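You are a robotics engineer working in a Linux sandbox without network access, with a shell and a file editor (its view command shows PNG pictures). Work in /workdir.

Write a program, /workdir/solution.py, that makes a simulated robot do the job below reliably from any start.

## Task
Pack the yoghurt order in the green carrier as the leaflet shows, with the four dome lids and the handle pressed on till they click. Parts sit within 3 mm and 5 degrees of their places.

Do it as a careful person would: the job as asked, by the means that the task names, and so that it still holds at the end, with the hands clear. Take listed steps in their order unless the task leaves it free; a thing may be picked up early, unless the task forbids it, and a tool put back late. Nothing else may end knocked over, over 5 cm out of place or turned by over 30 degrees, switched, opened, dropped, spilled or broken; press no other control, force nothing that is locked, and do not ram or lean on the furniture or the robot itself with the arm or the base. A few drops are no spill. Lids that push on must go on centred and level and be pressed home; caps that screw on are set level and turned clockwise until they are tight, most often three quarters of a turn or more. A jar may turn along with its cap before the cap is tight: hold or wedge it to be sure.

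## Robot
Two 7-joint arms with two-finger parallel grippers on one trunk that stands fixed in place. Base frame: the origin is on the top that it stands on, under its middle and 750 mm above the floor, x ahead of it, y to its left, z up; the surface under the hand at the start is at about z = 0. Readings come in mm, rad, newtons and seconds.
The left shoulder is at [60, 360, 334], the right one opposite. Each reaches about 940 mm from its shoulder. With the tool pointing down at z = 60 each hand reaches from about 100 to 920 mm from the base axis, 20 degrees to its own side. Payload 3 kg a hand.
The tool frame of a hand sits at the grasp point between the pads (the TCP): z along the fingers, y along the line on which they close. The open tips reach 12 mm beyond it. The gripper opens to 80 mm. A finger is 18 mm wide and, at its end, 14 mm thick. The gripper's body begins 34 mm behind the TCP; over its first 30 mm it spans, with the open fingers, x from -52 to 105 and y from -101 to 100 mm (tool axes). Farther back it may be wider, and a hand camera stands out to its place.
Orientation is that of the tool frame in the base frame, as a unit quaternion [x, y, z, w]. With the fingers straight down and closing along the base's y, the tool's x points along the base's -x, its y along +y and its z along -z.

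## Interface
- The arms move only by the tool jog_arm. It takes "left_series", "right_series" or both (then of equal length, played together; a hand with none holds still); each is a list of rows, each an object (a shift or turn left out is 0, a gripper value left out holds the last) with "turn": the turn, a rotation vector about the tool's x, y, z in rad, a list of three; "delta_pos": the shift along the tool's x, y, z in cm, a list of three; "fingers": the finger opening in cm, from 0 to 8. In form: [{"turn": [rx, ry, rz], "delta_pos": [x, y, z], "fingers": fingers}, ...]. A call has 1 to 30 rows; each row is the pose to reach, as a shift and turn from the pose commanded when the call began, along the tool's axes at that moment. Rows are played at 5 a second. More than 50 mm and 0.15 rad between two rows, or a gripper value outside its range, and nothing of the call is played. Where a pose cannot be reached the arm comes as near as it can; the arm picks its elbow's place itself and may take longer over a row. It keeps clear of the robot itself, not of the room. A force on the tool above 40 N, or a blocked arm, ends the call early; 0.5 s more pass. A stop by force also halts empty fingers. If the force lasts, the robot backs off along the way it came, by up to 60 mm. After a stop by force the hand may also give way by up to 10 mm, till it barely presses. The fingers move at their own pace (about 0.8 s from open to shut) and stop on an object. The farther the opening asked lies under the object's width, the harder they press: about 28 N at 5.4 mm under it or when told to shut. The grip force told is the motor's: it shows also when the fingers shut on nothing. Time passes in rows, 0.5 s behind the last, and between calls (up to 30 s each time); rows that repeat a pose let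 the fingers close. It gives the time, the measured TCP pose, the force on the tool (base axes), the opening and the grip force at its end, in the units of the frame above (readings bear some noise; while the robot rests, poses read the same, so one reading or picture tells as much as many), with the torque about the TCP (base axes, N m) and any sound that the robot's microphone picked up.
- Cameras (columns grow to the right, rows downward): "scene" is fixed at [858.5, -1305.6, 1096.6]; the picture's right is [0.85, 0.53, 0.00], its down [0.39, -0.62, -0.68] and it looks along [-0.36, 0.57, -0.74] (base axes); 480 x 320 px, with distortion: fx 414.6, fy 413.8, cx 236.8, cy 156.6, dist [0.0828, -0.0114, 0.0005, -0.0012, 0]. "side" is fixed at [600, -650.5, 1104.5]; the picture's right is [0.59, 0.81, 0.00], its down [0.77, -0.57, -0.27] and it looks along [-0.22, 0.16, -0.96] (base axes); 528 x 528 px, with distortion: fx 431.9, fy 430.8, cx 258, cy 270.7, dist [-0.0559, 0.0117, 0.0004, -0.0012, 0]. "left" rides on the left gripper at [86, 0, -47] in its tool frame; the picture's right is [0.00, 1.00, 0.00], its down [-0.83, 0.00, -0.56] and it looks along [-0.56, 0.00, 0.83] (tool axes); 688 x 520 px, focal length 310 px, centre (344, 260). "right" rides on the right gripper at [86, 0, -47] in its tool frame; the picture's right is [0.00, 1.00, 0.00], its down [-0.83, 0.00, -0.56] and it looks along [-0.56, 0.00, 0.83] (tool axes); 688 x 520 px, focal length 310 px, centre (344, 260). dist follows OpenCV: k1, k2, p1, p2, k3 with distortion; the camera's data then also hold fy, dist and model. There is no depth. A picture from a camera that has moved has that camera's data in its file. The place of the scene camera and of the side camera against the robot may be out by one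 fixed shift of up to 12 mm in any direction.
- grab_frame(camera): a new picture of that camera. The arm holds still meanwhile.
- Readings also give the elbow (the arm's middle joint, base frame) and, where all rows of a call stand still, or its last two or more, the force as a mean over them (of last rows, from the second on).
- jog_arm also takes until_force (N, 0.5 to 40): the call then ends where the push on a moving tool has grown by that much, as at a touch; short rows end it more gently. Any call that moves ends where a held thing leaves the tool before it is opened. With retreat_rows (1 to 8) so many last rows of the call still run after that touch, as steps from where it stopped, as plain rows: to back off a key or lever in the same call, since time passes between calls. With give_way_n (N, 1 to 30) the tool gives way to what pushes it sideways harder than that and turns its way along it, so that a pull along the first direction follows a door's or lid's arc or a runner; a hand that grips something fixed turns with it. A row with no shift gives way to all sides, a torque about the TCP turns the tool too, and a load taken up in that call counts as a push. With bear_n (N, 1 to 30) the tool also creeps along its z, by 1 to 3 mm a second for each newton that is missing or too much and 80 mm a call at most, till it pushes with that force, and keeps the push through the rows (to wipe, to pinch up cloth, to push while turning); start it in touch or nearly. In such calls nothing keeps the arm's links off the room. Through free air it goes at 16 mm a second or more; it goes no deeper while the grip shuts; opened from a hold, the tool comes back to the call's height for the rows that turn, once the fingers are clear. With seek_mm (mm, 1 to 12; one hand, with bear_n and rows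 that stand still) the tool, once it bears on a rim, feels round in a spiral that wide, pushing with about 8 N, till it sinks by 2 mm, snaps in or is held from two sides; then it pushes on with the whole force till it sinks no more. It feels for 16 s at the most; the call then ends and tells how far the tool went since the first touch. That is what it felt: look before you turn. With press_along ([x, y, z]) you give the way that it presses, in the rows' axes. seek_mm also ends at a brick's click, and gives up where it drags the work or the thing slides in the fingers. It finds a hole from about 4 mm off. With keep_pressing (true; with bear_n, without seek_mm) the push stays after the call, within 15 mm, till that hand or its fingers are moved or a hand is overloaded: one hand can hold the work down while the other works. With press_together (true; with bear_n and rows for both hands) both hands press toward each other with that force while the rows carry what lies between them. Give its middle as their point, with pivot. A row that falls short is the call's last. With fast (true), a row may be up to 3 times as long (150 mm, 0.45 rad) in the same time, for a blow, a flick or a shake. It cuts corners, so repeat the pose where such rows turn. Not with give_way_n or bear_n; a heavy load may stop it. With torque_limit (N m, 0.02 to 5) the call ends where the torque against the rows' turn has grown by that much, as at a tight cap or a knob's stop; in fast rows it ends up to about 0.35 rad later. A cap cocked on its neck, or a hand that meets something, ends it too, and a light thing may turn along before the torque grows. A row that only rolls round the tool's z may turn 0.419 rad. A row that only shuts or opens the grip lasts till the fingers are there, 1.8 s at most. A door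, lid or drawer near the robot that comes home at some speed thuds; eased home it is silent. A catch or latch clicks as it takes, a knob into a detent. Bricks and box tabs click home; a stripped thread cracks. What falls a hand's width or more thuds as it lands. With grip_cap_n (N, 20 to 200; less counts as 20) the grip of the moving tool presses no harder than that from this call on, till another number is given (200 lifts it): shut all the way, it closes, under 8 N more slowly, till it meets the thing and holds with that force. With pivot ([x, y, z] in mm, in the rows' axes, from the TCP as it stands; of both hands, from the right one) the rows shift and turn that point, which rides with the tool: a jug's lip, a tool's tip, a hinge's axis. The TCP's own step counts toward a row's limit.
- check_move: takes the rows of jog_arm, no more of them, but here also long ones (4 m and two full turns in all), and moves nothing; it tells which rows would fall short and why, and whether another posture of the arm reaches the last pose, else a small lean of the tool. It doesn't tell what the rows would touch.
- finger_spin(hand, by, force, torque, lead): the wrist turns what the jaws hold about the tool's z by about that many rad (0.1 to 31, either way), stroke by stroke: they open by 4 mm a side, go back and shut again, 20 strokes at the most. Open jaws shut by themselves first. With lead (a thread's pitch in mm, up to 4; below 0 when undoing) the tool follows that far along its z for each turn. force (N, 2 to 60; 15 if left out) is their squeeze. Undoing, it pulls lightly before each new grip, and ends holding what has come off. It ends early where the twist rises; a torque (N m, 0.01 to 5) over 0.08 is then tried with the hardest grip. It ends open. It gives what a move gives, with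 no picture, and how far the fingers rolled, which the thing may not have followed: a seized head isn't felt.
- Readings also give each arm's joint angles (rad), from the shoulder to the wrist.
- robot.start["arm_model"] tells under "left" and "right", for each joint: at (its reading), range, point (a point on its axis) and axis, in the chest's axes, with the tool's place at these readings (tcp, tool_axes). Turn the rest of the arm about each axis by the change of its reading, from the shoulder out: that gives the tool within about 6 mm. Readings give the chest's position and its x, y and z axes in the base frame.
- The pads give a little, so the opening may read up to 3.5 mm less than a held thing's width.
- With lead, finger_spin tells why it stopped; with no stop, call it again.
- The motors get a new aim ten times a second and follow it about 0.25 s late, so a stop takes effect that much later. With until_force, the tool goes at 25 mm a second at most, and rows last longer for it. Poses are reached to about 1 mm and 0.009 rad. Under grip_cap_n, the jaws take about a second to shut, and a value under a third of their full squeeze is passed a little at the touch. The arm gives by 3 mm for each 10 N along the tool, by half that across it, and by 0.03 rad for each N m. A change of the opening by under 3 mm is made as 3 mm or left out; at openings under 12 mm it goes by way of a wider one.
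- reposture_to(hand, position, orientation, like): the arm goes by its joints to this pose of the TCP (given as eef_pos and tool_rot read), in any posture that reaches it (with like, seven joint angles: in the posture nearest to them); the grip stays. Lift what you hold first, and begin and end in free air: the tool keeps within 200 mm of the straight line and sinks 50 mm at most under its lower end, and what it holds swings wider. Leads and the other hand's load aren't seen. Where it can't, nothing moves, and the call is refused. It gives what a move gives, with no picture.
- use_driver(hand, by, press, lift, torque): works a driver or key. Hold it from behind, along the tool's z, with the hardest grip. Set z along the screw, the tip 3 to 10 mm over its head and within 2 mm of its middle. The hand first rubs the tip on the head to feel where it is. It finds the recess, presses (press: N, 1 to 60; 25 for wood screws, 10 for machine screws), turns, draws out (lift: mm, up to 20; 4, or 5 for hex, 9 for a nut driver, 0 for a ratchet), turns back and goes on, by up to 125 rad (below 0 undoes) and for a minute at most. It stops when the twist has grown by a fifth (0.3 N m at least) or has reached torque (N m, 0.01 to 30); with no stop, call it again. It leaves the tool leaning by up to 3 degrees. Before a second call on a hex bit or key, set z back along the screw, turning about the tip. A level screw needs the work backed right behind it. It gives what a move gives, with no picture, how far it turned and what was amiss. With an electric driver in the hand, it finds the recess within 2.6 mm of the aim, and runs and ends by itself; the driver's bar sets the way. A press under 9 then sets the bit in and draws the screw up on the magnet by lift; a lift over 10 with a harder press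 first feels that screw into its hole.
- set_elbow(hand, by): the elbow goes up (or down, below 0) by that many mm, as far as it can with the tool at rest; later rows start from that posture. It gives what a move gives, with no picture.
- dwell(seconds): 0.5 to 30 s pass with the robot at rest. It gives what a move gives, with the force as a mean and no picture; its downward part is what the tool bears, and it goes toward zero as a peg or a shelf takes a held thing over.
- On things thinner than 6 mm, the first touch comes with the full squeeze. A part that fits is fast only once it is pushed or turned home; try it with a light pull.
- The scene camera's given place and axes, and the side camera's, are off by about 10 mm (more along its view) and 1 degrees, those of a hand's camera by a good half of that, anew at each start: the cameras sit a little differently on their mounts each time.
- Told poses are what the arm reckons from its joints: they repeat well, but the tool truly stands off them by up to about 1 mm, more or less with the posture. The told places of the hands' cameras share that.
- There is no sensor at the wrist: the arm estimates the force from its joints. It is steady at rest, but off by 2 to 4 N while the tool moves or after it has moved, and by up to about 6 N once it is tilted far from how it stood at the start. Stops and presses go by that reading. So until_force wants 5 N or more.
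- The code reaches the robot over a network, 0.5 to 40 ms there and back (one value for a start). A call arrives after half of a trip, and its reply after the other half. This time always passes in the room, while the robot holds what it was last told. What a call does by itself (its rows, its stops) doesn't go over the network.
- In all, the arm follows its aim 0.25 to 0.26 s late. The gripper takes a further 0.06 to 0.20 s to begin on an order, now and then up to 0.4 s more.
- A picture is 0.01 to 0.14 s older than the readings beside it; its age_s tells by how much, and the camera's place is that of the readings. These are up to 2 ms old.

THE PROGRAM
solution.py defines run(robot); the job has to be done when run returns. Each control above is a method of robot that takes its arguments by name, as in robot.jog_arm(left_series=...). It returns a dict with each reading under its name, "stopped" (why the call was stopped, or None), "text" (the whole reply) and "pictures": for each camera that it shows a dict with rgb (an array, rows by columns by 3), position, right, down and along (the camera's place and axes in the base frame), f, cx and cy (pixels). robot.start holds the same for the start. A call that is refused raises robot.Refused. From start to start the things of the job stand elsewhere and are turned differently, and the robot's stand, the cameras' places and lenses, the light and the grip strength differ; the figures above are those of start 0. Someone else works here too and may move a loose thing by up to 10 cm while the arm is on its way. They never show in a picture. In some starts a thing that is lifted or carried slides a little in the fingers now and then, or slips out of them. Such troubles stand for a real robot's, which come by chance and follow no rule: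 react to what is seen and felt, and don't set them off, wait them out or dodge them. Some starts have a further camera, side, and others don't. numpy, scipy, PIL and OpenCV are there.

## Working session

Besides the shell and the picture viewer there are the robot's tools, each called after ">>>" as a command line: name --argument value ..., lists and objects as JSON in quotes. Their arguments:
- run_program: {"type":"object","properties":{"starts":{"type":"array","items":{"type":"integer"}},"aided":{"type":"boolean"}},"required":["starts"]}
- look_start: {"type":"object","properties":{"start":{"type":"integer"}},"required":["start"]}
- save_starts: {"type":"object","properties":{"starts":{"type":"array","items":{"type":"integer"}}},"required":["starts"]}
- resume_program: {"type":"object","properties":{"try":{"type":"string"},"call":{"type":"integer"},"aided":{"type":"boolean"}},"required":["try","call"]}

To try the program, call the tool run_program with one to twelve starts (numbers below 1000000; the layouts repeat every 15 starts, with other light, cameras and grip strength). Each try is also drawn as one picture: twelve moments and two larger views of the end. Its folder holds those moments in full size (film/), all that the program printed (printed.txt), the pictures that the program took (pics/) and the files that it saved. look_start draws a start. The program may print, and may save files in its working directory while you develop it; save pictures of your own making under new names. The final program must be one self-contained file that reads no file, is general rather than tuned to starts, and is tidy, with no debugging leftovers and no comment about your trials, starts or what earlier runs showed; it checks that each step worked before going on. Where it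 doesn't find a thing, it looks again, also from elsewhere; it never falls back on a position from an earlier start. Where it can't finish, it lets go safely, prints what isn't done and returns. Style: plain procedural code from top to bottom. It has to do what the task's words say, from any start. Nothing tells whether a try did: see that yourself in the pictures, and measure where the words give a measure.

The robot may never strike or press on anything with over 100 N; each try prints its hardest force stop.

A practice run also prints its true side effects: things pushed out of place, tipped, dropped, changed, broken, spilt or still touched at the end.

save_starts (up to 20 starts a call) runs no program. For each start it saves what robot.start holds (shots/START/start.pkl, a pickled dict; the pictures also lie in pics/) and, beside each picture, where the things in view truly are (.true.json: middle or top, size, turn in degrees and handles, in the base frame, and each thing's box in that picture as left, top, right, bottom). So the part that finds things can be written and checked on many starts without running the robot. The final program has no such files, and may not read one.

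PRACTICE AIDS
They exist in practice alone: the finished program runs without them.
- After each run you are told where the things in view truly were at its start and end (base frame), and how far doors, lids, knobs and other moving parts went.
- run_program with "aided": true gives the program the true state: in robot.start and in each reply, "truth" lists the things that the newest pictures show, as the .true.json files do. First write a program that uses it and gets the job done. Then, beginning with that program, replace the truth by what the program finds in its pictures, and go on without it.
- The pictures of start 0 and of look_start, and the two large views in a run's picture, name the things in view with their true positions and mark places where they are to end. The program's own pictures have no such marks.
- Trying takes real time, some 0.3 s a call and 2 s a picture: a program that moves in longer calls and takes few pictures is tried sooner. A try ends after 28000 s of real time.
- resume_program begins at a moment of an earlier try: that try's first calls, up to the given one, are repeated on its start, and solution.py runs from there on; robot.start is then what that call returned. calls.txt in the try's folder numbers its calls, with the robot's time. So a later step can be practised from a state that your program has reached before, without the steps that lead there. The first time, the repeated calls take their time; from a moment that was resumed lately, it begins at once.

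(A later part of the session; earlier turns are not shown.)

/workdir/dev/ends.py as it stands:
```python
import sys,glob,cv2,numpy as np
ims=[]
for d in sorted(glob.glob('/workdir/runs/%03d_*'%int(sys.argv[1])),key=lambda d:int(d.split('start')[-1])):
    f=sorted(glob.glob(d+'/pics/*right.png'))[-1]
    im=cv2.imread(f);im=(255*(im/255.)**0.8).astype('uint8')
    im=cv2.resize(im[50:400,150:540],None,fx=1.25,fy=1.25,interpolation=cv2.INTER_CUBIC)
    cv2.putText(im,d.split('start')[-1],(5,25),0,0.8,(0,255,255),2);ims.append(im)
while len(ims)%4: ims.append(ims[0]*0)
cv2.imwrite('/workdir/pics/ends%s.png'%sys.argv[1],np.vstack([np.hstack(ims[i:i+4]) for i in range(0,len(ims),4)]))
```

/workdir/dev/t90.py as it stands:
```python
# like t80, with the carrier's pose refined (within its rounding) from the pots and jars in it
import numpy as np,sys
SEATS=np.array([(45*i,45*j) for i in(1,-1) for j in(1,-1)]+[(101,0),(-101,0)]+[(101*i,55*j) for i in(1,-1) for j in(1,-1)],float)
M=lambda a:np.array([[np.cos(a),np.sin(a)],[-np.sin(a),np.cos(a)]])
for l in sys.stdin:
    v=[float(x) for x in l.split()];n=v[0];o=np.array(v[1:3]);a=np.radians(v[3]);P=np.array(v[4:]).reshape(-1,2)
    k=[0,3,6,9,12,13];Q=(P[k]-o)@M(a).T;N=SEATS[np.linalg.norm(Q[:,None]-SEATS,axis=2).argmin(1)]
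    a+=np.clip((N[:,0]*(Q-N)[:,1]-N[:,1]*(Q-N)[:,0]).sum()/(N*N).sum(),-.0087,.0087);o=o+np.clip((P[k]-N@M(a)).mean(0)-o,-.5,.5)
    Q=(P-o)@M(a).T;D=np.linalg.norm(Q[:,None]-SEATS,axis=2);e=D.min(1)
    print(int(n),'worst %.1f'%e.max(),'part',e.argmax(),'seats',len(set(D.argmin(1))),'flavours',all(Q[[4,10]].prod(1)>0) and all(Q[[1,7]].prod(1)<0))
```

View /workdir/pics/ends43.png

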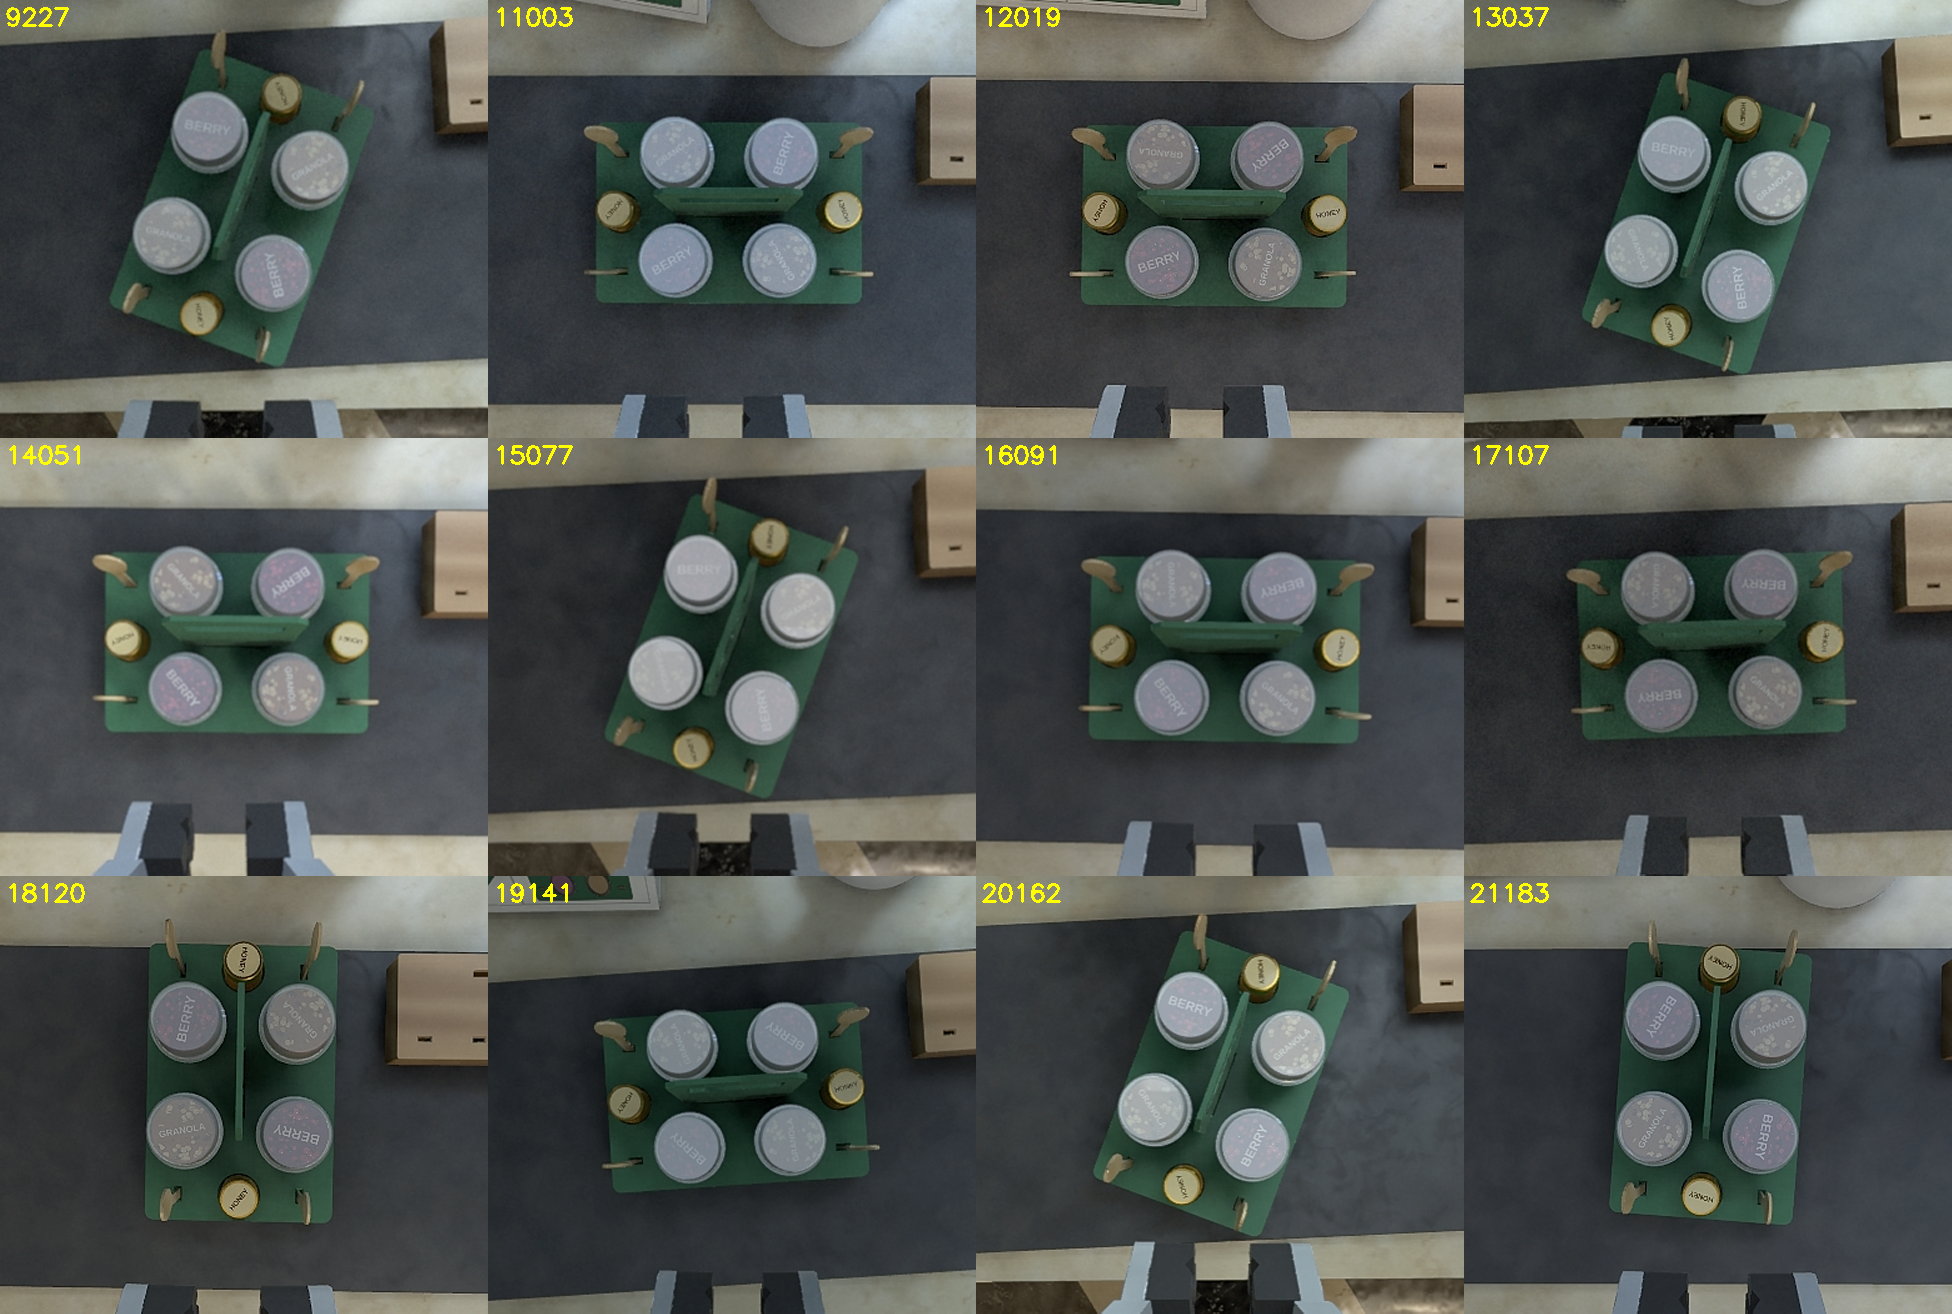

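>>> run_program --starts '[30005,30021,30039,30055,30072,30088,30104,41016,42009,45012,48013,51014]'

```text
start 30005: the program ran to its end; ended at 740 s after 447 calls; force stops 0; side effects: none; picture: runs/044_start30005/film.png
truly, at the start (base frame, mm): pot carrier middle [370.0, -500.0, 25.0], turned 90.0 degrees; yoghurt pot middle [233.0, -564.0, 38.0], turned -69.0 degrees; granola tub middle [420.0, -300.0, 19.0], turned 90.0 degrees; birch spoon middle [320.0, -285.0, 62.0], turned 90.0 degrees; yoghurt pot middle [288.0, -821.0, 38.0], turned 101.0 degrees; berry tub middle [494.0, -245.0, 19.0], turned 170.0 degrees; birch spoon middle [320.0, -235.0, 62.0], turned 90.0 degrees; yoghurt pot middle [534.0, -500.0, 38.0], turned 71.0 degrees; granola tub middle [508.0, -56.0, 17.0], turned 148.0 degrees; birch spoon middle [320.0, -185.0, 62.0], turned 90.0 degrees; yoghurt pot middle [376.0, -779.0, 38.0], turned 85.0 degrees; berry tub middle [520.0, -402.0, 19.0], turned -43.0 degrees; birch spoon middle [320.0, -135.0, 62.0], turned 90.0 degrees; honey portion middle [390.0, -69.0, 31.0], turned -67.0 degrees; honey portion middle [501.0, -143.0, 31.0], turned 178.0 degrees; dome lid middle [515.0, -657.0, 20.0], turned -62.0 degrees
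truly, at the end (base frame, mm): pot carrier middle [372.0, -499.0, 25.0], turned 90.0 degrees; yoghurt pot middle [417.0, -544.0, 42.0], turned -59.0 degrees; granola tub middle [328.0, -543.0, 75.0], turned 54.0 degrees; birch spoon middle [427.0, -601.0, 64.0], turned 90.0 degrees; yoghurt pot middle [417.0, -454.0, 42.0], turned 152.0 degrees; berry tub middle [417.0, -544.0, 75.0], turned 121.0 degrees; birch spoon middle [428.0, -398.0, 64.0], turned 90.0 degrees; yoghurt pot middle [327.0, -454.0, 42.0], turned 69.0 degrees; granola tub middle [416.0, -454.0, 75.0], turned 87.0 degrees; birch spoon middle [317.0, -600.0, 64.0], turned 90.0 degrees; yoghurt pot middle [328.0, -544.0, 42.0], turned 91.0 degrees; berry tub middle [327.0, -454.0, 75.0], turned -60.0 degrees; birch spoon middle [317.0, -398.0, 64.0], turned 90.0 degrees; honey portion middle [372.0, -601.0, 43.0], turned -160.0 degrees; honey portion middle [373.0, -398.0, 43.0], turned -47.0 degrees; dome lid middle [327.0, -454.0, 80.0], turned -59.0 degrees
The order is packed.

start 30021: the program ran to its end; ended at 701 s after 434 calls; force stops 0; side effects: none; picture: runs/044_start30021/film.png
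truly, at the start (base frame, mm): pot carrier middle [447.0, -455.0, 25.0], turned -4.0 degrees; yoghurt pot middle [273.0, -812.0, 38.0], turned -109.0 degrees; granola tub middle [564.0, -216.0, 16.0], turned -106.0 degrees; birch spoon middle [308.0, -288.0, 62.0], turned 91.0 degrees; yoghurt pot middle [255.0, -529.0, 38.0], turned -88.0 degrees; berry tub middle [564.0, -308.0, 16.0], turned 120.0 degrees; birch spoon middle [307.0, -238.0, 62.0], turned 91.0 degrees; yoghurt pot middle [373.0, -610.0, 38.0], turned -135.0 degrees; granola tub middle [385.0, -210.0, 19.0], turned -126.0 degrees; birch spoon middle [307.0, -188.0, 62.0], turned 91.0 degrees; yoghurt pot middle [377.0, -714.0, 38.0], turned -48.0 degrees; berry tub middle [552.0, -53.0, 16.0], turned -72.0 degrees; birch spoon middle [307.0, -138.0, 62.0], turned 91.0 degrees; honey portion middle [374.0, -78.0, 31.0], turned -172.0 degrees; honey portion middle [467.0, -143.0, 31.0], turned 94.0 degrees; dome lid middle [487.0, -638.0, 20.0], turned 99.0 degrees
truly, at the end (base frame, mm): pot carrier middle [447.0, -456.0, 25.0], turned -4.0 degrees; yoghurt pot middle [400.0, -499.0, 42.0], turned -88.0 degrees; granola tub middle [405.0, -409.0, 75.0], turned -132.0 degrees; birch spoon middle [545.0, -517.0, 64.0], turned -4.0 degrees; yoghurt pot middle [490.0, -504.0, 42.0], turned -71.0 degrees; berry tub middle [496.0, -415.0, 75.0], turned -8.0 degrees; birch spoon middle [552.0, -408.0, 64.0], turned -4.0 degrees; yoghurt pot middle [495.0, -415.0, 42.0], turned -94.0 degrees; granola tub middle [490.0, -504.0, 75.0], turned -155.0 degrees; birch spoon middle [343.0, -506.0, 64.0], turned -4.0 degrees; yoghurt pot middle [406.0, -409.0, 42.0], turned -75.0 degrees; berry tub middle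 [400.0, -499.0, 75.0], turned -101.0 degrees; birch spoon middle [351.0, -395.0, 64.0], turned -4.0 degrees; honey portion middle [548.0, -463.0, 43.0], turned 172.0 degrees; honey portion middle [347.0, -450.0, 43.0], turned 62.0 degrees; dome lid middle [495.0, -415.0, 80.0], turned 148.0 degrees
The order is packed.

start 30039: the program ran to its end; ended at 793 s after 466 calls; force stops 0; side effects: none; picture: runs/044_start30039/film.png
truly, at the start (base frame, mm): pot carrier middle [320.0, -450.0, 25.0], turned 90.0 degrees; yoghurt pot middle [230.0, -650.0, 38.0], turned 90.0 degrees; granola tub middle [473.0, -384.0, 19.0], turned 130.0 degrees; birch spoon middle [270.0, -235.0, 62.0], turned 90.0 degrees; yoghurt pot middle [145.0, -733.0, 34.0], turned -90.0 degrees; berry tub middle [489.0, -216.0, 19.0], turned -25.0 degrees; birch spoon middle [270.0, -185.0, 62.0], turned 90.0 degrees; yoghurt pot middle [370.0, -684.0, 38.0], turned -15.0 degrees; granola tub middle [363.0, -216.0, 19.0], turned 15.0 degrees; birch spoon middle [270.0, -135.0, 62.0], turned 90.0 degrees; yoghurt pot middle [332.0, -765.0, 38.0], turned 96.0 degrees; berry tub middle [528.0, -96.0, 16.0], turned -76.0 degrees; birch spoon middle [270.0, -85.0, 62.0], turned 90.0 degrees; honey portion middle [415.0, -36.0, 31.0], turned 59.0 degrees; honey portion middle [472.0, -17.0, 31.0], turned 2.0 degrees; dome lid middle [527.0, -561.0, 17.0], turned 36.0 degrees
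truly, at the end (base frame, mm): pot carrier middle [320.0, -449.0, 25.0], turned 90.0 degrees; yoghurt pot middle [364.0, -403.0, 42.0], turned 124.0 degrees; granola tub middle [364.0, -403.0, 75.0], turned 132.0 degrees; birch spoon middle [375.0, -550.0, 64.0], turned 90.0 degrees; yoghurt pot middle [364.0, -493.0, 42.0], turned -128.0 degrees; berry tub middle [364.0, -493.0, 75.0], turned -81.0 degrees; birch spoon middle [265.0, -349.0, 64.0], turned 90.0 degrees; yoghurt pot middle [275.0, -495.0, 42.0], turned 7.0 degrees; granola tub middle [275.0, -495.0, 75.0], turned -47.0 degrees; birch spoon middle [374.0, -348.0, 64.0], turned 90.0 degrees; yoghurt pot middle [275.0, -405.0, 42.0], turned 138.0 degrees; berry tub middle [275.0, -405.0, 75.0], turned -115.0 degrees; birch spoon middle [265.0, -550.0, 64.0], turned -90.0 degrees; honey portion middle [319.0, -348.0, 43.0], turned 27.0 degrees; honey portion middle [320.0, -550.0, 43.0], turned -122.0 degrees; dome lid middle [275.0, -405.0, 80.0], turned 42.0 degrees
The order is packed.

start 30055: the program ran to its end; ended at 760 s after 457 calls; force stops 0; side effects: none; picture: runs/044_start30055/film.png
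truly, at the start (base frame, mm): pot carrier middle [395.0, -460.0, 25.0], turned 170.0 degrees; yoghurt pot middle [172.0, -652.0, 38.0], turned 107.0 degrees; granola tub middle [331.0, -257.0, 19.0], turned 60.0 degrees; birch spoon middle [259.0, -243.0, 62.0], turned 90.0 degrees; yoghurt pot middle [193.0, -557.0, 38.0], turned 83.0 degrees; berry tub middle [437.0, -278.0, 19.0], turned -172.0 degrees; birch spoon middle [259.0, -193.0, 62.0], turned 90.0 degrees; yoghurt pot middle [361.0, -644.0, 38.0], turned -22.0 degrees; granola tub middle [372.0, -109.0, 19.0], turned -169.0 degrees; birch spoon middle [258.0, -143.0, 62.0], turned 90.0 degrees; yoghurt pot middle [370.0, -752.0, 38.0], turned 98.0 degrees; berry tub middle [512.0, -10.0, 16.0], turned 43.0 degrees; birch spoon middle [258.0, -93.0, 62.0], turned 90.0 degrees; honey portion middle [547.0, -227.0, 17.0], turned 90.0 degrees; honey portion middle [418.0, 20.0, 17.0], turned 6.0 degrees; dome lid middle [484.0, -653.0, 20.0], turned -4.0 degrees
truly, at the end (base frame, mm): pot carrier middle [394.0, -460.0, 25.0], turned 170.0 degrees; yoghurt pot middle [341.0, -496.0, 42.0], turned 134.0 degrees; granola tub middle [430.0, -512.0, 75.0], turned 12.0 degrees; birch spoon middle [483.0, -534.0, 64.0], turned -10.0 degrees; yoghurt pot middle [431.0, -512.0, 42.0], turned 108.0 degrees; berry tub middle [447.0, -424.0, 75.0], turned 164.0 degrees; birch spoon middle [503.0, -424.0, 64.0], turned -10.0 degrees; yoghurt pot middle [357.0, -408.0, 42.0], turned -10.0 degrees; granola tub middle [357.0, -408.0, 75.0], turned 143.0 degrees; birch spoon middle [285.0, -495.0, 64.0], turned -10.0 degrees; yoghurt pot middle [447.0, -424.0, 42.0], turned 150.0 degrees; berry tub middle [341.0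, -496.0, 75.0], turned -11.0 degrees; birch spoon middle [305.0, -387.0, 64.0], turned -10.0 degrees; honey portion middle [493.0, -479.0, 43.0], turned -123.0 degrees; honey portion middle [295.0, -443.0, 43.0], turned 131.0 degrees; dome lid middle [447.0, -424.0, 80.0], turned 36.0 degrees
The pot has slipped out of the fingers.
The order is packed.

start 30072: the program ran to its end; ended at 687 s after 423 calls; force stops 0; side effects: none; picture: runs/044_start30072/film.png
truly, at the start (base frame, mm): pot carrier middle [370.0, -509.0, 25.0], turned 90.0 degrees; yoghurt pot middle [123.0, -515.0, 30.0], turned 93.0 degrees; granola tub middle [550.0, -509.0, 19.0], turned -92.0 degrees; birch spoon middle [319.0, -294.0, 62.0], turned 90.0 degrees; yoghurt pot middle [247.0, -689.0, 38.0], turned 107.0 degrees; berry tub middle [539.0, -326.0, 19.0], turned 138.0 degrees; birch spoon middle [319.0, -244.0, 62.0], turned 90.0 degrees; yoghurt pot middle [414.0, -696.0, 38.0], turned 105.0 degrees; granola tub middle [433.0, -294.0, 19.0], turned 62.0 degrees; birch spoon middle [319.0, -194.0, 62.0], turned 90.0 degrees; yoghurt pot middle [416.0, -799.0, 38.0], turned -36.0 degrees; berry tub middle [563.0, -210.0, 19.0], turned 123.0 degrees; birch spoon middle [319.0, -144.0, 62.0], turned 90.0 degrees; honey portion middle [541.0, -34.0, 17.0], turned 0.0 degrees; honey portion middle [390.0, -109.0, 31.0], turned -25.0 degrees; dome lid middle [513.0, -650.0, 20.0], turned -139.0 degrees
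truly, at the end (base frame, mm): pot carrier middle [369.0, -510.0, 25.0], turned 90.0 degrees; yoghurt pot middle [414.0, -555.0, 42.0], turned 76.0 degrees; granola tub middle [413.0, -466.0, 75.0], turned -88.0 degrees; birch spoon middle [315.0, -612.0, 64.0], turned 90.0 degrees; yoghurt pot middle [414.0, -466.0, 42.0], turned 150.0 degrees; berry tub middle [324.0, -467.0, 75.0], turned 110.0 degrees; birch spoon middle [425.0, -611.0, 64.0], turned 90.0 degrees; yoghurt pot middle [325.0, -556.0, 42.0], turned 100.0 degrees; granola tub middle [325.0, -555.0, 75.0], turned 26.0 degrees; birch spoon middle [424.0, -410.0, 64.0], turned 91.0 degrees; yoghurt pot middle [324.0, -466.0, 42.0], turned -99.0 degrees; berry tub middle [413.0, -556.0, 75.0], turned 83.0 degrees; birch spoon middle [314.0, -410.0, 64.0], turned 90.0 degrees; honey portion middle [370.0, -611.0, 43.0], turned 22.0 degrees; honey portion middle [369.0, -409.0, 43.0], turned -80.0 degrees; dome lid middle [324.0, -466.0, 80.0], turned -138.0 degrees
The order is packed.

start 30088: the program ran to its end; ended at 723 s after 424 calls; force stops 0; side effects: none; picture: runs/044_start30088/film.png
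truly, at the start (base frame, mm): pot carrier middle [318.0, -455.0, 25.0], turned 90.0 degrees; yoghurt pot middle [193.0, -735.0, 38.0], turned 68.0 degrees; granola tub middle [367.0, -255.0, 19.0], turned 90.0 degrees; birch spoon middle [267.0, -241.0, 62.0], turned 90.0 degrees; yoghurt pot middle [277.0, -852.0, 38.0], turned -96.0 degrees; berry tub middle [505.0, -326.0, 19.0], turned -86.0 degrees; birch spoon middle [267.0, -191.0, 62.0], turned 90.0 degrees; yoghurt pot middle [323.0, -655.0, 38.0], turned 90.0 degrees; granola tub middle [392.0, -6.0, 16.0], turned 41.0 degrees; birch spoon middle [267.0, -141.0, 62.0], turned 90.0 degrees; yoghurt pot middle [342.0, -744.0, 38.0], turned -150.0 degrees; berry tub middle [495.0, -46.0, 19.0], turned -51.0 degrees; birch spoon middle [267.0, -91.0, 62.0], turned 90.0 degrees; honey portion middle [461.0, -242.0, 31.0], turned 18.0 degrees; honey portion middle [312.0, 17.0, 17.0], turned -177.0 degrees; dome lid middle [469.0, -464.0, 20.0], turned -121.0 degrees
truly, at the end (base frame, mm): pot carrier middle [319.0, -455.0, 25.0], turned 90.0 degrees; yoghurt pot middle [364.0, -500.0, 42.0], turned 113.0 degrees; granola tub middle [362.0, -410.0, 75.0], turned 59.0 degrees; birch spoon middle [372.0, -555.0, 64.0], turned 90.0 degrees; yoghurt pot middle [274.0, -411.0, 42.0], turned -87.0 degrees; berry tub middle [364.0, -501.0, 75.0], turned -112.0 degrees; birch spoon middle [372.0, -354.0, 64.0], turned 90.0 degrees; yoghurt pot middle [363.0, -410.0, 42.0], turned 123.0 degrees; granola tub middle [274.0, -501.0, 75.0], turned 6.0 degrees; birch spoon middle [263.0, -353.0, 64.0], turned 90.0 degrees; yoghurt pot middle [274.0, -501.0, 42.0], turned -134.0 degrees; berry tub middle [274.0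, -411.0, 75.0], turned -94.0 degrees; birch spoon middle [264.0, -557.0, 64.0], turned 90.0 degrees; honey portion middle [319.0, -354.0, 43.0], turned 7.0 degrees; honey portion middle [319.0, -555.0, 43.0], turned -127.0 degrees; dome lid middle [274.0, -411.0, 80.0], turned -144.0 degrees
The order is packed.

start 30104: the program ran to its end; ended at 683 s after 423 calls; force stops 0; side effects: none; picture: runs/044_start30104/film.png
truly, at the start (base frame, mm): pot carrier middle [402.0, -442.0, 25.0], turned -70.0 degrees; yoghurt pot middle [181.0, -566.0, 38.0], turned 62.0 degrees; granola tub middle [337.0, -242.0, 19.0], turned 92.0 degrees; birch spoon middle [237.0, -229.0, 62.0], turned 92.0 degrees; yoghurt pot middle [242.0, -751.0, 38.0], turned 11.0 degrees; berry tub middle [455.0, -246.0, 19.0], turned -4.0 degrees; birch spoon middle [236.0, -179.0, 62.0], turned 92.0 degrees; yoghurt pot middle [303.0, -643.0, 38.0], turned 92.0 degrees; granola tub middle [335.0, -150.0, 19.0], turned 92.0 degrees; birch spoon middle [234.0, -129.0, 62.0], turned 92.0 degrees; yoghurt pot middle [355.0, -739.0, 38.0], turned 177.0 degrees; berry tub middle [464.0, -152.0, 19.0], turned 33.0 degrees; birch spoon middle [233.0, -79.0, 62.0], turned 92.0 degrees; honey portion middle [373.0, -11.0, 31.0], turned 175.0 degrees; honey portion middle [354.0, -78.0, 31.0], turned -26.0 degrees; dome lid middle [433.0, -639.0, 20.0], turned 92.0 degrees
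truly, at the end (base frame, mm): pot carrier middle [402.0, -443.0, 25.0], turned -70.0 degrees; yoghurt pot middle [460.0, -470.0, 42.0], turned 114.0 degrees; granola tub middle [428.0, -386.0, 75.0], turned 45.0 degrees; birch spoon middle [487.0, -519.0, 64.0], turned 110.0 degrees; yoghurt pot middle [376.0, -502.0, 42.0], turned 48.0 degrees; berry tub middle [460.0, -470.0, 75.0], turned -46.0 degrees; birch spoon middle [386.0, -558.0, 64.0], turned 110.0 degrees; yoghurt pot middle [428.0, -386.0, 42.0], turned 136.0 degrees; granola tub middle [376.0, -502.0, 75.0], turned 14.0 degrees; birch spoon middle [314.0, -369.0, 64.0], turned 111.0 degrees; yoghurt pot middle [344.0, -418.0, 42.0], turned -135.0 degrees; berry tub middle [344.0, -418.0, 75.0], turned -2.0 degrees; birch spoon middle [418.0, -330.0, 64.0], turned 111.0 degrees; honey portion middle [437.0, -538.0, 43.0], turned 59.0 degrees; honey portion middle [367.0, -349.0, 43.0], turned -67.0 degrees; dome lid middle [428.0, -386.0, 80.0], turned 92.0 degrees
The order is packed.

start 41016: the program ran to its end; ended at 740 s after 455 calls; force stops 0; side effects: none; picture: runs/044_start41016/film.png
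truly, at the start (base frame, mm): pot carrier middle [447.0, -455.0, 25.0], turned -4.0 degrees; yoghurt pot middle [273.0, -812.0, 38.0], turned -109.0 degrees; granola tub middle [564.0, -216.0, 16.0], turned -106.0 degrees; birch spoon middle [308.0, -288.0, 62.0], turned 91.0 degrees; yoghurt pot middle [255.0, -529.0, 38.0], turned -88.0 degrees; berry tub middle [564.0, -308.0, 16.0], turned 120.0 degrees; birch spoon middle [307.0, -238.0, 62.0], turned 91.0 degrees; yoghurt pot middle [373.0, -610.0, 38.0], turned -135.0 degrees; granola tub middle [385.0, -210.0, 19.0], turned -126.0 degrees; birch spoon middle [307.0, -188.0, 62.0], turned 91.0 degrees; yoghurt pot middle [377.0, -714.0, 38.0], turned -48.0 degrees; berry tub middle [552.0, -53.0, 16.0], turned -72.0 degrees; birch spoon middle [307.0, -138.0, 62.0], turned 91.0 degrees; honey portion middle [374.0, -78.0, 31.0], turned -172.0 degrees; honey portion middle [467.0, -143.0, 31.0], turned 94.0 degrees; dome lid middle [487.0, -638.0, 20.0], turned 99.0 degrees
truly, at the end (base frame, mm): pot carrier middle [446.0, -454.0, 25.0], turned -4.0 degrees; yoghurt pot middle [493.0, -412.0, 42.0], turned -55.0 degrees; granola tub middle [403.0, -405.0, 75.0], turned -129.0 degrees; birch spoon middle [542.0, -514.0, 64.0], turned -4.0 degrees; yoghurt pot middle [488.0, -502.0, 42.0], turned -62.0 degrees; berry tub middle [397.0, -496.0, 75.0], turned 72.0 degrees; birch spoon middle [341.0, -501.0, 64.0], turned -3.0 degrees; yoghurt pot middle [397.0, -496.0, 42.0], turned -155.0 degrees; granola tub middle [489.0, -502.0, 75.0], turned -145.0 degrees; birch spoon middle [550.0, -407.0, 64.0], turned -4.0 degrees; yoghurt pot middle [403.0, -406.0, 42.0], turned -70.0 degrees; berry tub middle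 [493.0, -412.0, 75.0], turned -23.0 degrees; birch spoon middle [349.0, -392.0, 64.0], turned -4.0 degrees; honey portion middle [546.0, -461.0, 43.0], turned 114.0 degrees; honey portion middle [345.0, -447.0, 43.0], turned 68.0 degrees; dome lid middle [403.0, -406.0, 80.0], turned 141.0 degrees
The order is packed.

start 42009: the program ran to its end; ended at 814 s after 474 calls; force stops 0; side effects: none; picture: runs/044_start42009/film.png
truly, at the start (base frame, mm): pot carrier middle [320.0, -450.0, 25.0], turned 90.0 degrees; yoghurt pot middle [230.0, -650.0, 38.0], turned 90.0 degrees; granola tub middle [473.0, -384.0, 19.0], turned 130.0 degrees; birch spoon middle [270.0, -235.0, 62.0], turned 90.0 degrees; yoghurt pot middle [145.0, -733.0, 34.0], turned -90.0 degrees; berry tub middle [489.0, -216.0, 19.0], turned -25.0 degrees; birch spoon middle [270.0, -185.0, 62.0], turned 90.0 degrees; yoghurt pot middle [370.0, -684.0, 38.0], turned -15.0 degrees; granola tub middle [363.0, -216.0, 19.0], turned 15.0 degrees; birch spoon middle [270.0, -135.0, 62.0], turned 90.0 degrees; yoghurt pot middle [332.0, -765.0, 38.0], turned 96.0 degrees; berry tub middle [528.0, -96.0, 16.0], turned -76.0 degrees; birch spoon middle [270.0, -85.0, 62.0], turned 90.0 degrees; honey portion middle [415.0, -36.0, 31.0], turned 59.0 degrees; honey portion middle [472.0, -17.0, 31.0], turned 2.0 degrees; dome lid middle [527.0, -561.0, 17.0], turned 36.0 degrees
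truly, at the end (base frame, mm): pot carrier middle [322.0, -451.0, 25.0], turned 90.0 degrees; yoghurt pot middle [277.0, -496.0, 42.0], turned 114.0 degrees; granola tub middle [277.0, -496.0, 75.0], turned 100.0 degrees; birch spoon middle [267.0, -350.0, 64.0], turned 91.0 degrees; yoghurt pot middle [366.0, -497.0, 42.0], turned -134.0 degrees; berry tub middle [366.0, -497.0, 75.0], turned -64.0 degrees; birch spoon middle [375.0, -552.0, 64.0], turned 90.0 degrees; yoghurt pot middle [367.0, -405.0, 42.0], turned 27.0 degrees; granola tub middle [367.0, -405.0, 75.0], turned -32.0 degrees; birch spoon middle [378.0, -350.0, 64.0], turned 89.0 degrees; yoghurt pot middle [277.0, -406.0, 42.0], turned 137.0 degrees; berry tub middle [276.0, -407.0, 75.0], turned -118.0 degrees; birch spoon middle [268.0, -553.0, 64.0], turned -90.0 degrees; honey portion middle [322.0, -351.0, 43.0], turned 9.0 degrees; honey portion middle [322.0, -552.0, 43.0], turned -119.0 degrees; dome lid middle [277.0, -406.0, 80.0], turned 81.0 degrees
The order is packed.

start 45012: the program ran to its end; ended at 730 s after 444 calls; force stops 0; side effects: none; picture: runs/044_start45012/film.png
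truly, at the start (base frame, mm): pot carrier middle [370.0, -509.0, 25.0], turned 90.0 degrees; yoghurt pot middle [123.0, -515.0, 30.0], turned 93.0 degrees; granola tub middle [550.0, -509.0, 19.0], turned -92.0 degrees; birch spoon middle [319.0, -294.0, 62.0], turned 90.0 degrees; yoghurt pot middle [247.0, -689.0, 38.0], turned 107.0 degrees; berry tub middle [539.0, -326.0, 19.0], turned 138.0 degrees; birch spoon middle [319.0, -244.0, 62.0], turned 90.0 degrees; yoghurt pot middle [414.0, -696.0, 38.0], turned 105.0 degrees; granola tub middle [433.0, -294.0, 19.0], turned 62.0 degrees; birch spoon middle [319.0, -194.0, 62.0], turned 90.0 degrees; yoghurt pot middle [416.0, -799.0, 38.0], turned -36.0 degrees; berry tub middle [563.0, -210.0, 19.0], turned 123.0 degrees; birch spoon middle [319.0, -144.0, 62.0], turned 90.0 degrees; honey portion middle [541.0, -34.0, 17.0], turned 0.0 degrees; honey portion middle [390.0, -109.0, 31.0], turned -25.0 degrees; dome lid middle [513.0, -650.0, 20.0], turned -139.0 degrees
truly, at the end (base frame, mm): pot carrier middle [370.0, -509.0, 25.0], turned 91.0 degrees; yoghurt pot middle [415.0, -553.0, 42.0], turned 75.0 degrees; granola tub middle [414.0, -463.0, 75.0], turned -94.0 degrees; birch spoon middle [428.0, -610.0, 64.0], turned 91.0 degrees; yoghurt pot middle [415.0, -463.0, 42.0], turned 145.0 degrees; berry tub middle [416.0, -553.0, 75.0], turned 83.0 degrees; birch spoon middle [424.0, -408.0, 64.0], turned 90.0 degrees; yoghurt pot middle [326.0, -555.0, 42.0], turned 113.0 degrees; granola tub middle [327.0, -555.0, 75.0], turned 22.0 degrees; birch spoon middle [316.0, -611.0, 64.0], turned 90.0 degrees; yoghurt pot middle [324.0, -465.0, 42.0], turned -60.0 degrees; berry tub middle [324.0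, -465.0, 75.0], turned 86.0 degrees; birch spoon middle [313.0, -408.0, 64.0], turned 90.0 degrees; honey portion middle [372.0, -611.0, 43.0], turned 23.0 degrees; honey portion middle [370.0, -408.0, 43.0], turned -70.0 degrees; dome lid middle [324.0, -465.0, 80.0], turned -152.0 degrees
The berry has slipped out of the fingers.
The order is packed.

start 48013: the program ran to its end; ended at 703 s after 418 calls; force stops 0; side effects: none; picture: runs/044_start48013/film.png
truly, at the start (base frame, mm): pot carrier middle [318.0, -455.0, 25.0], turned 90.0 degrees; yoghurt pot middle [193.0, -735.0, 38.0], turned 68.0 degrees; granola tub middle [367.0, -255.0, 19.0], turned 90.0 degrees; birch spoon middle [267.0, -241.0, 62.0], turned 90.0 degrees; yoghurt pot middle [277.0, -852.0, 38.0], turned -96.0 degrees; berry tub middle [505.0, -326.0, 19.0], turned -86.0 degrees; birch spoon middle [267.0, -191.0, 62.0], turned 90.0 degrees; yoghurt pot middle [323.0, -655.0, 38.0], turned 90.0 degrees; granola tub middle [392.0, -6.0, 16.0], turned 41.0 degrees; birch spoon middle [267.0, -141.0, 62.0], turned 90.0 degrees; yoghurt pot middle [342.0, -744.0, 38.0], turned -150.0 degrees; berry tub middle [495.0, -46.0, 19.0], turned -51.0 degrees; birch spoon middle [267.0, -91.0, 62.0], turned 90.0 degrees; honey portion middle [461.0, -242.0, 31.0], turned 18.0 degrees; honey portion middle [312.0, 17.0, 17.0], turned -177.0 degrees; dome lid middle [469.0, -464.0, 20.0], turned -121.0 degrees
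truly, at the end (base frame, mm): pot carrier middle [319.0, -455.0, 25.0], turned 90.0 degrees; yoghurt pot middle [364.0, -500.0, 42.0], turned 105.0 degrees; granola tub middle [363.0, -409.0, 75.0], turned 56.0 degrees; birch spoon middle [374.0, -556.0, 64.0], turned 91.0 degrees; yoghurt pot middle [274.0, -500.0, 42.0], turned -67.0 degrees; berry tub middle [364.0, -500.0, 75.0], turned -109.0 degrees; birch spoon middle [374.0, -354.0, 64.0], turned 89.0 degrees; yoghurt pot middle [364.0, -409.0, 42.0], turned 134.0 degrees; granola tub middle [274.0, -500.0, 75.0], turned -52.0 degrees; birch spoon middle [264.0, -556.0, 64.0], turned 91.0 degrees; yoghurt pot middle [273.0, -410.0, 42.0], turned -141.0 degrees; berry tub middle [273.0, -410.0, 75.0], turned -91.0 degrees; birch spoon middle [263.0, -353.0, 64.0], turned 91.0 degrees; honey portion middle [319.0, -353.0, 43.0], turned -3.0 degrees; honey portion middle [319.0, -557.0, 43.0], turned -127.0 degrees; dome lid middle [273.0, -410.0, 80.0], turned -145.0 degrees
The order is packed.

start 51014: the program ran to its end; ended at 679 s after 416 calls; force stops 0; side effects: none; picture: runs/044_start51014/film.png
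truly, at the start (base frame, mm): pot carrier middle [402.0, -442.0, 25.0], turned -70.0 degrees; yoghurt pot middle [181.0, -566.0, 38.0], turned 62.0 degrees; granola tub middle [337.0, -242.0, 19.0], turned 92.0 degrees; birch spoon middle [237.0, -229.0, 62.0], turned 92.0 degrees; yoghurt pot middle [242.0, -751.0, 38.0], turned 11.0 degrees; berry tub middle [455.0, -246.0, 19.0], turned -4.0 degrees; birch spoon middle [236.0, -179.0, 62.0], turned 92.0 degrees; yoghurt pot middle [303.0, -643.0, 38.0], turned 92.0 degrees; granola tub middle [335.0, -150.0, 19.0], turned 92.0 degrees; birch spoon middle [234.0, -129.0, 62.0], turned 92.0 degrees; yoghurt pot middle [355.0, -739.0, 38.0], turned 177.0 degrees; berry tub middle [464.0, -152.0, 19.0], turned 33.0 degrees; birch spoon middle [233.0, -79.0, 62.0], turned 92.0 degrees; honey portion middle [373.0, -11.0, 31.0], turned 175.0 degrees; honey portion middle [354.0, -78.0, 31.0], turned -26.0 degrees; dome lid middle [433.0, -639.0, 20.0], turned 92.0 degrees
truly, at the end (base frame, mm): pot carrier middle [403.0, -442.0, 25.0], turned -70.0 degrees; yoghurt pot middle [460.0, -468.0, 42.0], turned 116.0 degrees; granola tub middle [429.0, -385.0, 75.0], turned 75.0 degrees; birch spoon middle [488.0, -517.0, 64.0], turned 110.0 degrees; yoghurt pot middle [376.0, -500.0, 42.0], turned 41.0 degrees; berry tub middle [460.0, -468.0, 75.0], turned -50.0 degrees; birch spoon middle [386.0, -555.0, 64.0], turned 110.0 degrees; yoghurt pot middle [429.0, -384.0, 42.0], turned 140.0 degrees; granola tub middle [376.0, -500.0, 75.0], turned 76.0 degrees; birch spoon middle [419.0, -328.0, 64.0], turned 110.0 degrees; yoghurt pot middle [345.0, -415.0, 42.0], turned -136.0 degrees; berry tub middle [344.0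, -415.0, 75.0], turned -4.0 degrees; birch spoon middle [316.0, -366.0, 64.0], turned 110.0 degrees; honey portion middle [438.0, -536.0, 43.0], turned 61.0 degrees; honey portion middle [368.0, -347.0, 43.0], turned -60.0 degrees; dome lid middle [376.0, -500.0, 80.0], turned 99.0 degrees
The order is packed.
```

```bash
cd /workdir && python3 dev/t90.py <<'E'
30005 372 -499 90 417 -544 328 -543 427 -601 417 -454 417 -544 428 -398 327 -454 416 -454 317 -600 328 -544 327 -454 317 -398 372 -601 373 -398 327 -454
30021 447 -456 -4 400 -499 405 -409 545 -517 490 -504 496 -415 552 -408 495 -415 490 -504 343 -506 406 -409 400 -499 351 -395 548 -463 347 -450 495 -415
30039 320 -449 90 364 -403 364 -403 375 -550 364 -493 364 -493 265 -349 275 -495 275 -495 374 -348 275 -405 275 -405 265 -550 319 -348 320 -550 275 -405
30055 394 -460 170 341 -496 430 -512 483 -534 431 -512 447 -424 503 -424 357 -408 357 -408 285 -495 447 -424 341 -496 305 -387 493 -479 295 -443 447 -424
30072 369 -510 90 414 -555 413 -466 315 -612 414 -466 324 -467 425 -611 325 -556 325 -555 424 -410 324 -466 413 -556 314 -410 370 -611 369 -409 324 -466
30088 319 -455 90 364 -500 362 -410 372 -555 274 -411 364 -501 372 -354 363 -410 274 -501 263 -353 274 -501 274 -411 264 -557 319 -354 319 -555 274 -411
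30104 402 -443 -70 460 -470 428 -386 487 -519 376 -502 460 -470 386 -558 428 -386 376 -502 314 -369 344 -418 344 -418 418 -330 437 -538 367 -349 428 -386
41016 446 -454 -4 493 -412 403 -405 542 -514 488 -502 397 -496 341 -501 397 -496 489 -502 550 -407 403 -406 493 -412 349 -392 546 -461 345 -447 403 -406
42009 322 -451 90 277 -496 277 -496 267 -350 366 -497 366 -497 375 -552 367 -405 367 -405 378 -350 277 -406 276 -407 268 -553 322 -351 322 -552 277 -406
45012 370 -509 91 415 -553 414 -463 428 -610 415 -463 416 -553 424 -408 326 -555 327 -555 316 -611 324 -465 324 -465 313 -408 372 -611 370 -408 324 -465
48013 319 -455 90 364 -500 363 -409 374 -556 274 -500 364 -500 374 -354 364 -409 274 -500 264 -556 273 -410 273 -410 263 -353 319 -353 319 -557 273 -410
51014 403 -442 -70 460 -468 429 -385 488 -517 376 -500 460 -468 386 -555 429 -384 376 -500 419 -328 345 -415 344 -415 316 -366 438 -536 368 -347 376 -500
E
python3 dev/ends.py 44; cmp solution.py dev/final_c.py && echo same
```

```text
30005 worst 1.4 part 7 seats 10 flavours True
30021 worst 1.0 part 8 seats 10 flavours True
30039 worst 1.4 part 5 seats 10 flavours True
30055 worst 1.7 part 2 seats 10 flavours True
30072 worst 1.7 part 10 seats 10 flavours True
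30088 worst 2.4 part 2 seats 10 flavours True
30104 worst 1.9 part 2 seats 10 flavours True
41016 worst 1.7 part 2 seats 10 flavours True
42009 worst 1.7 part 5 seats 10 flavours True
45012 worst 1.5 part 2 seats 10 flavours True
48013 worst 1.2 part 13 seats 10 flavours True
51014 worst 1.4 part 2 seats 10 flavours True
same
```

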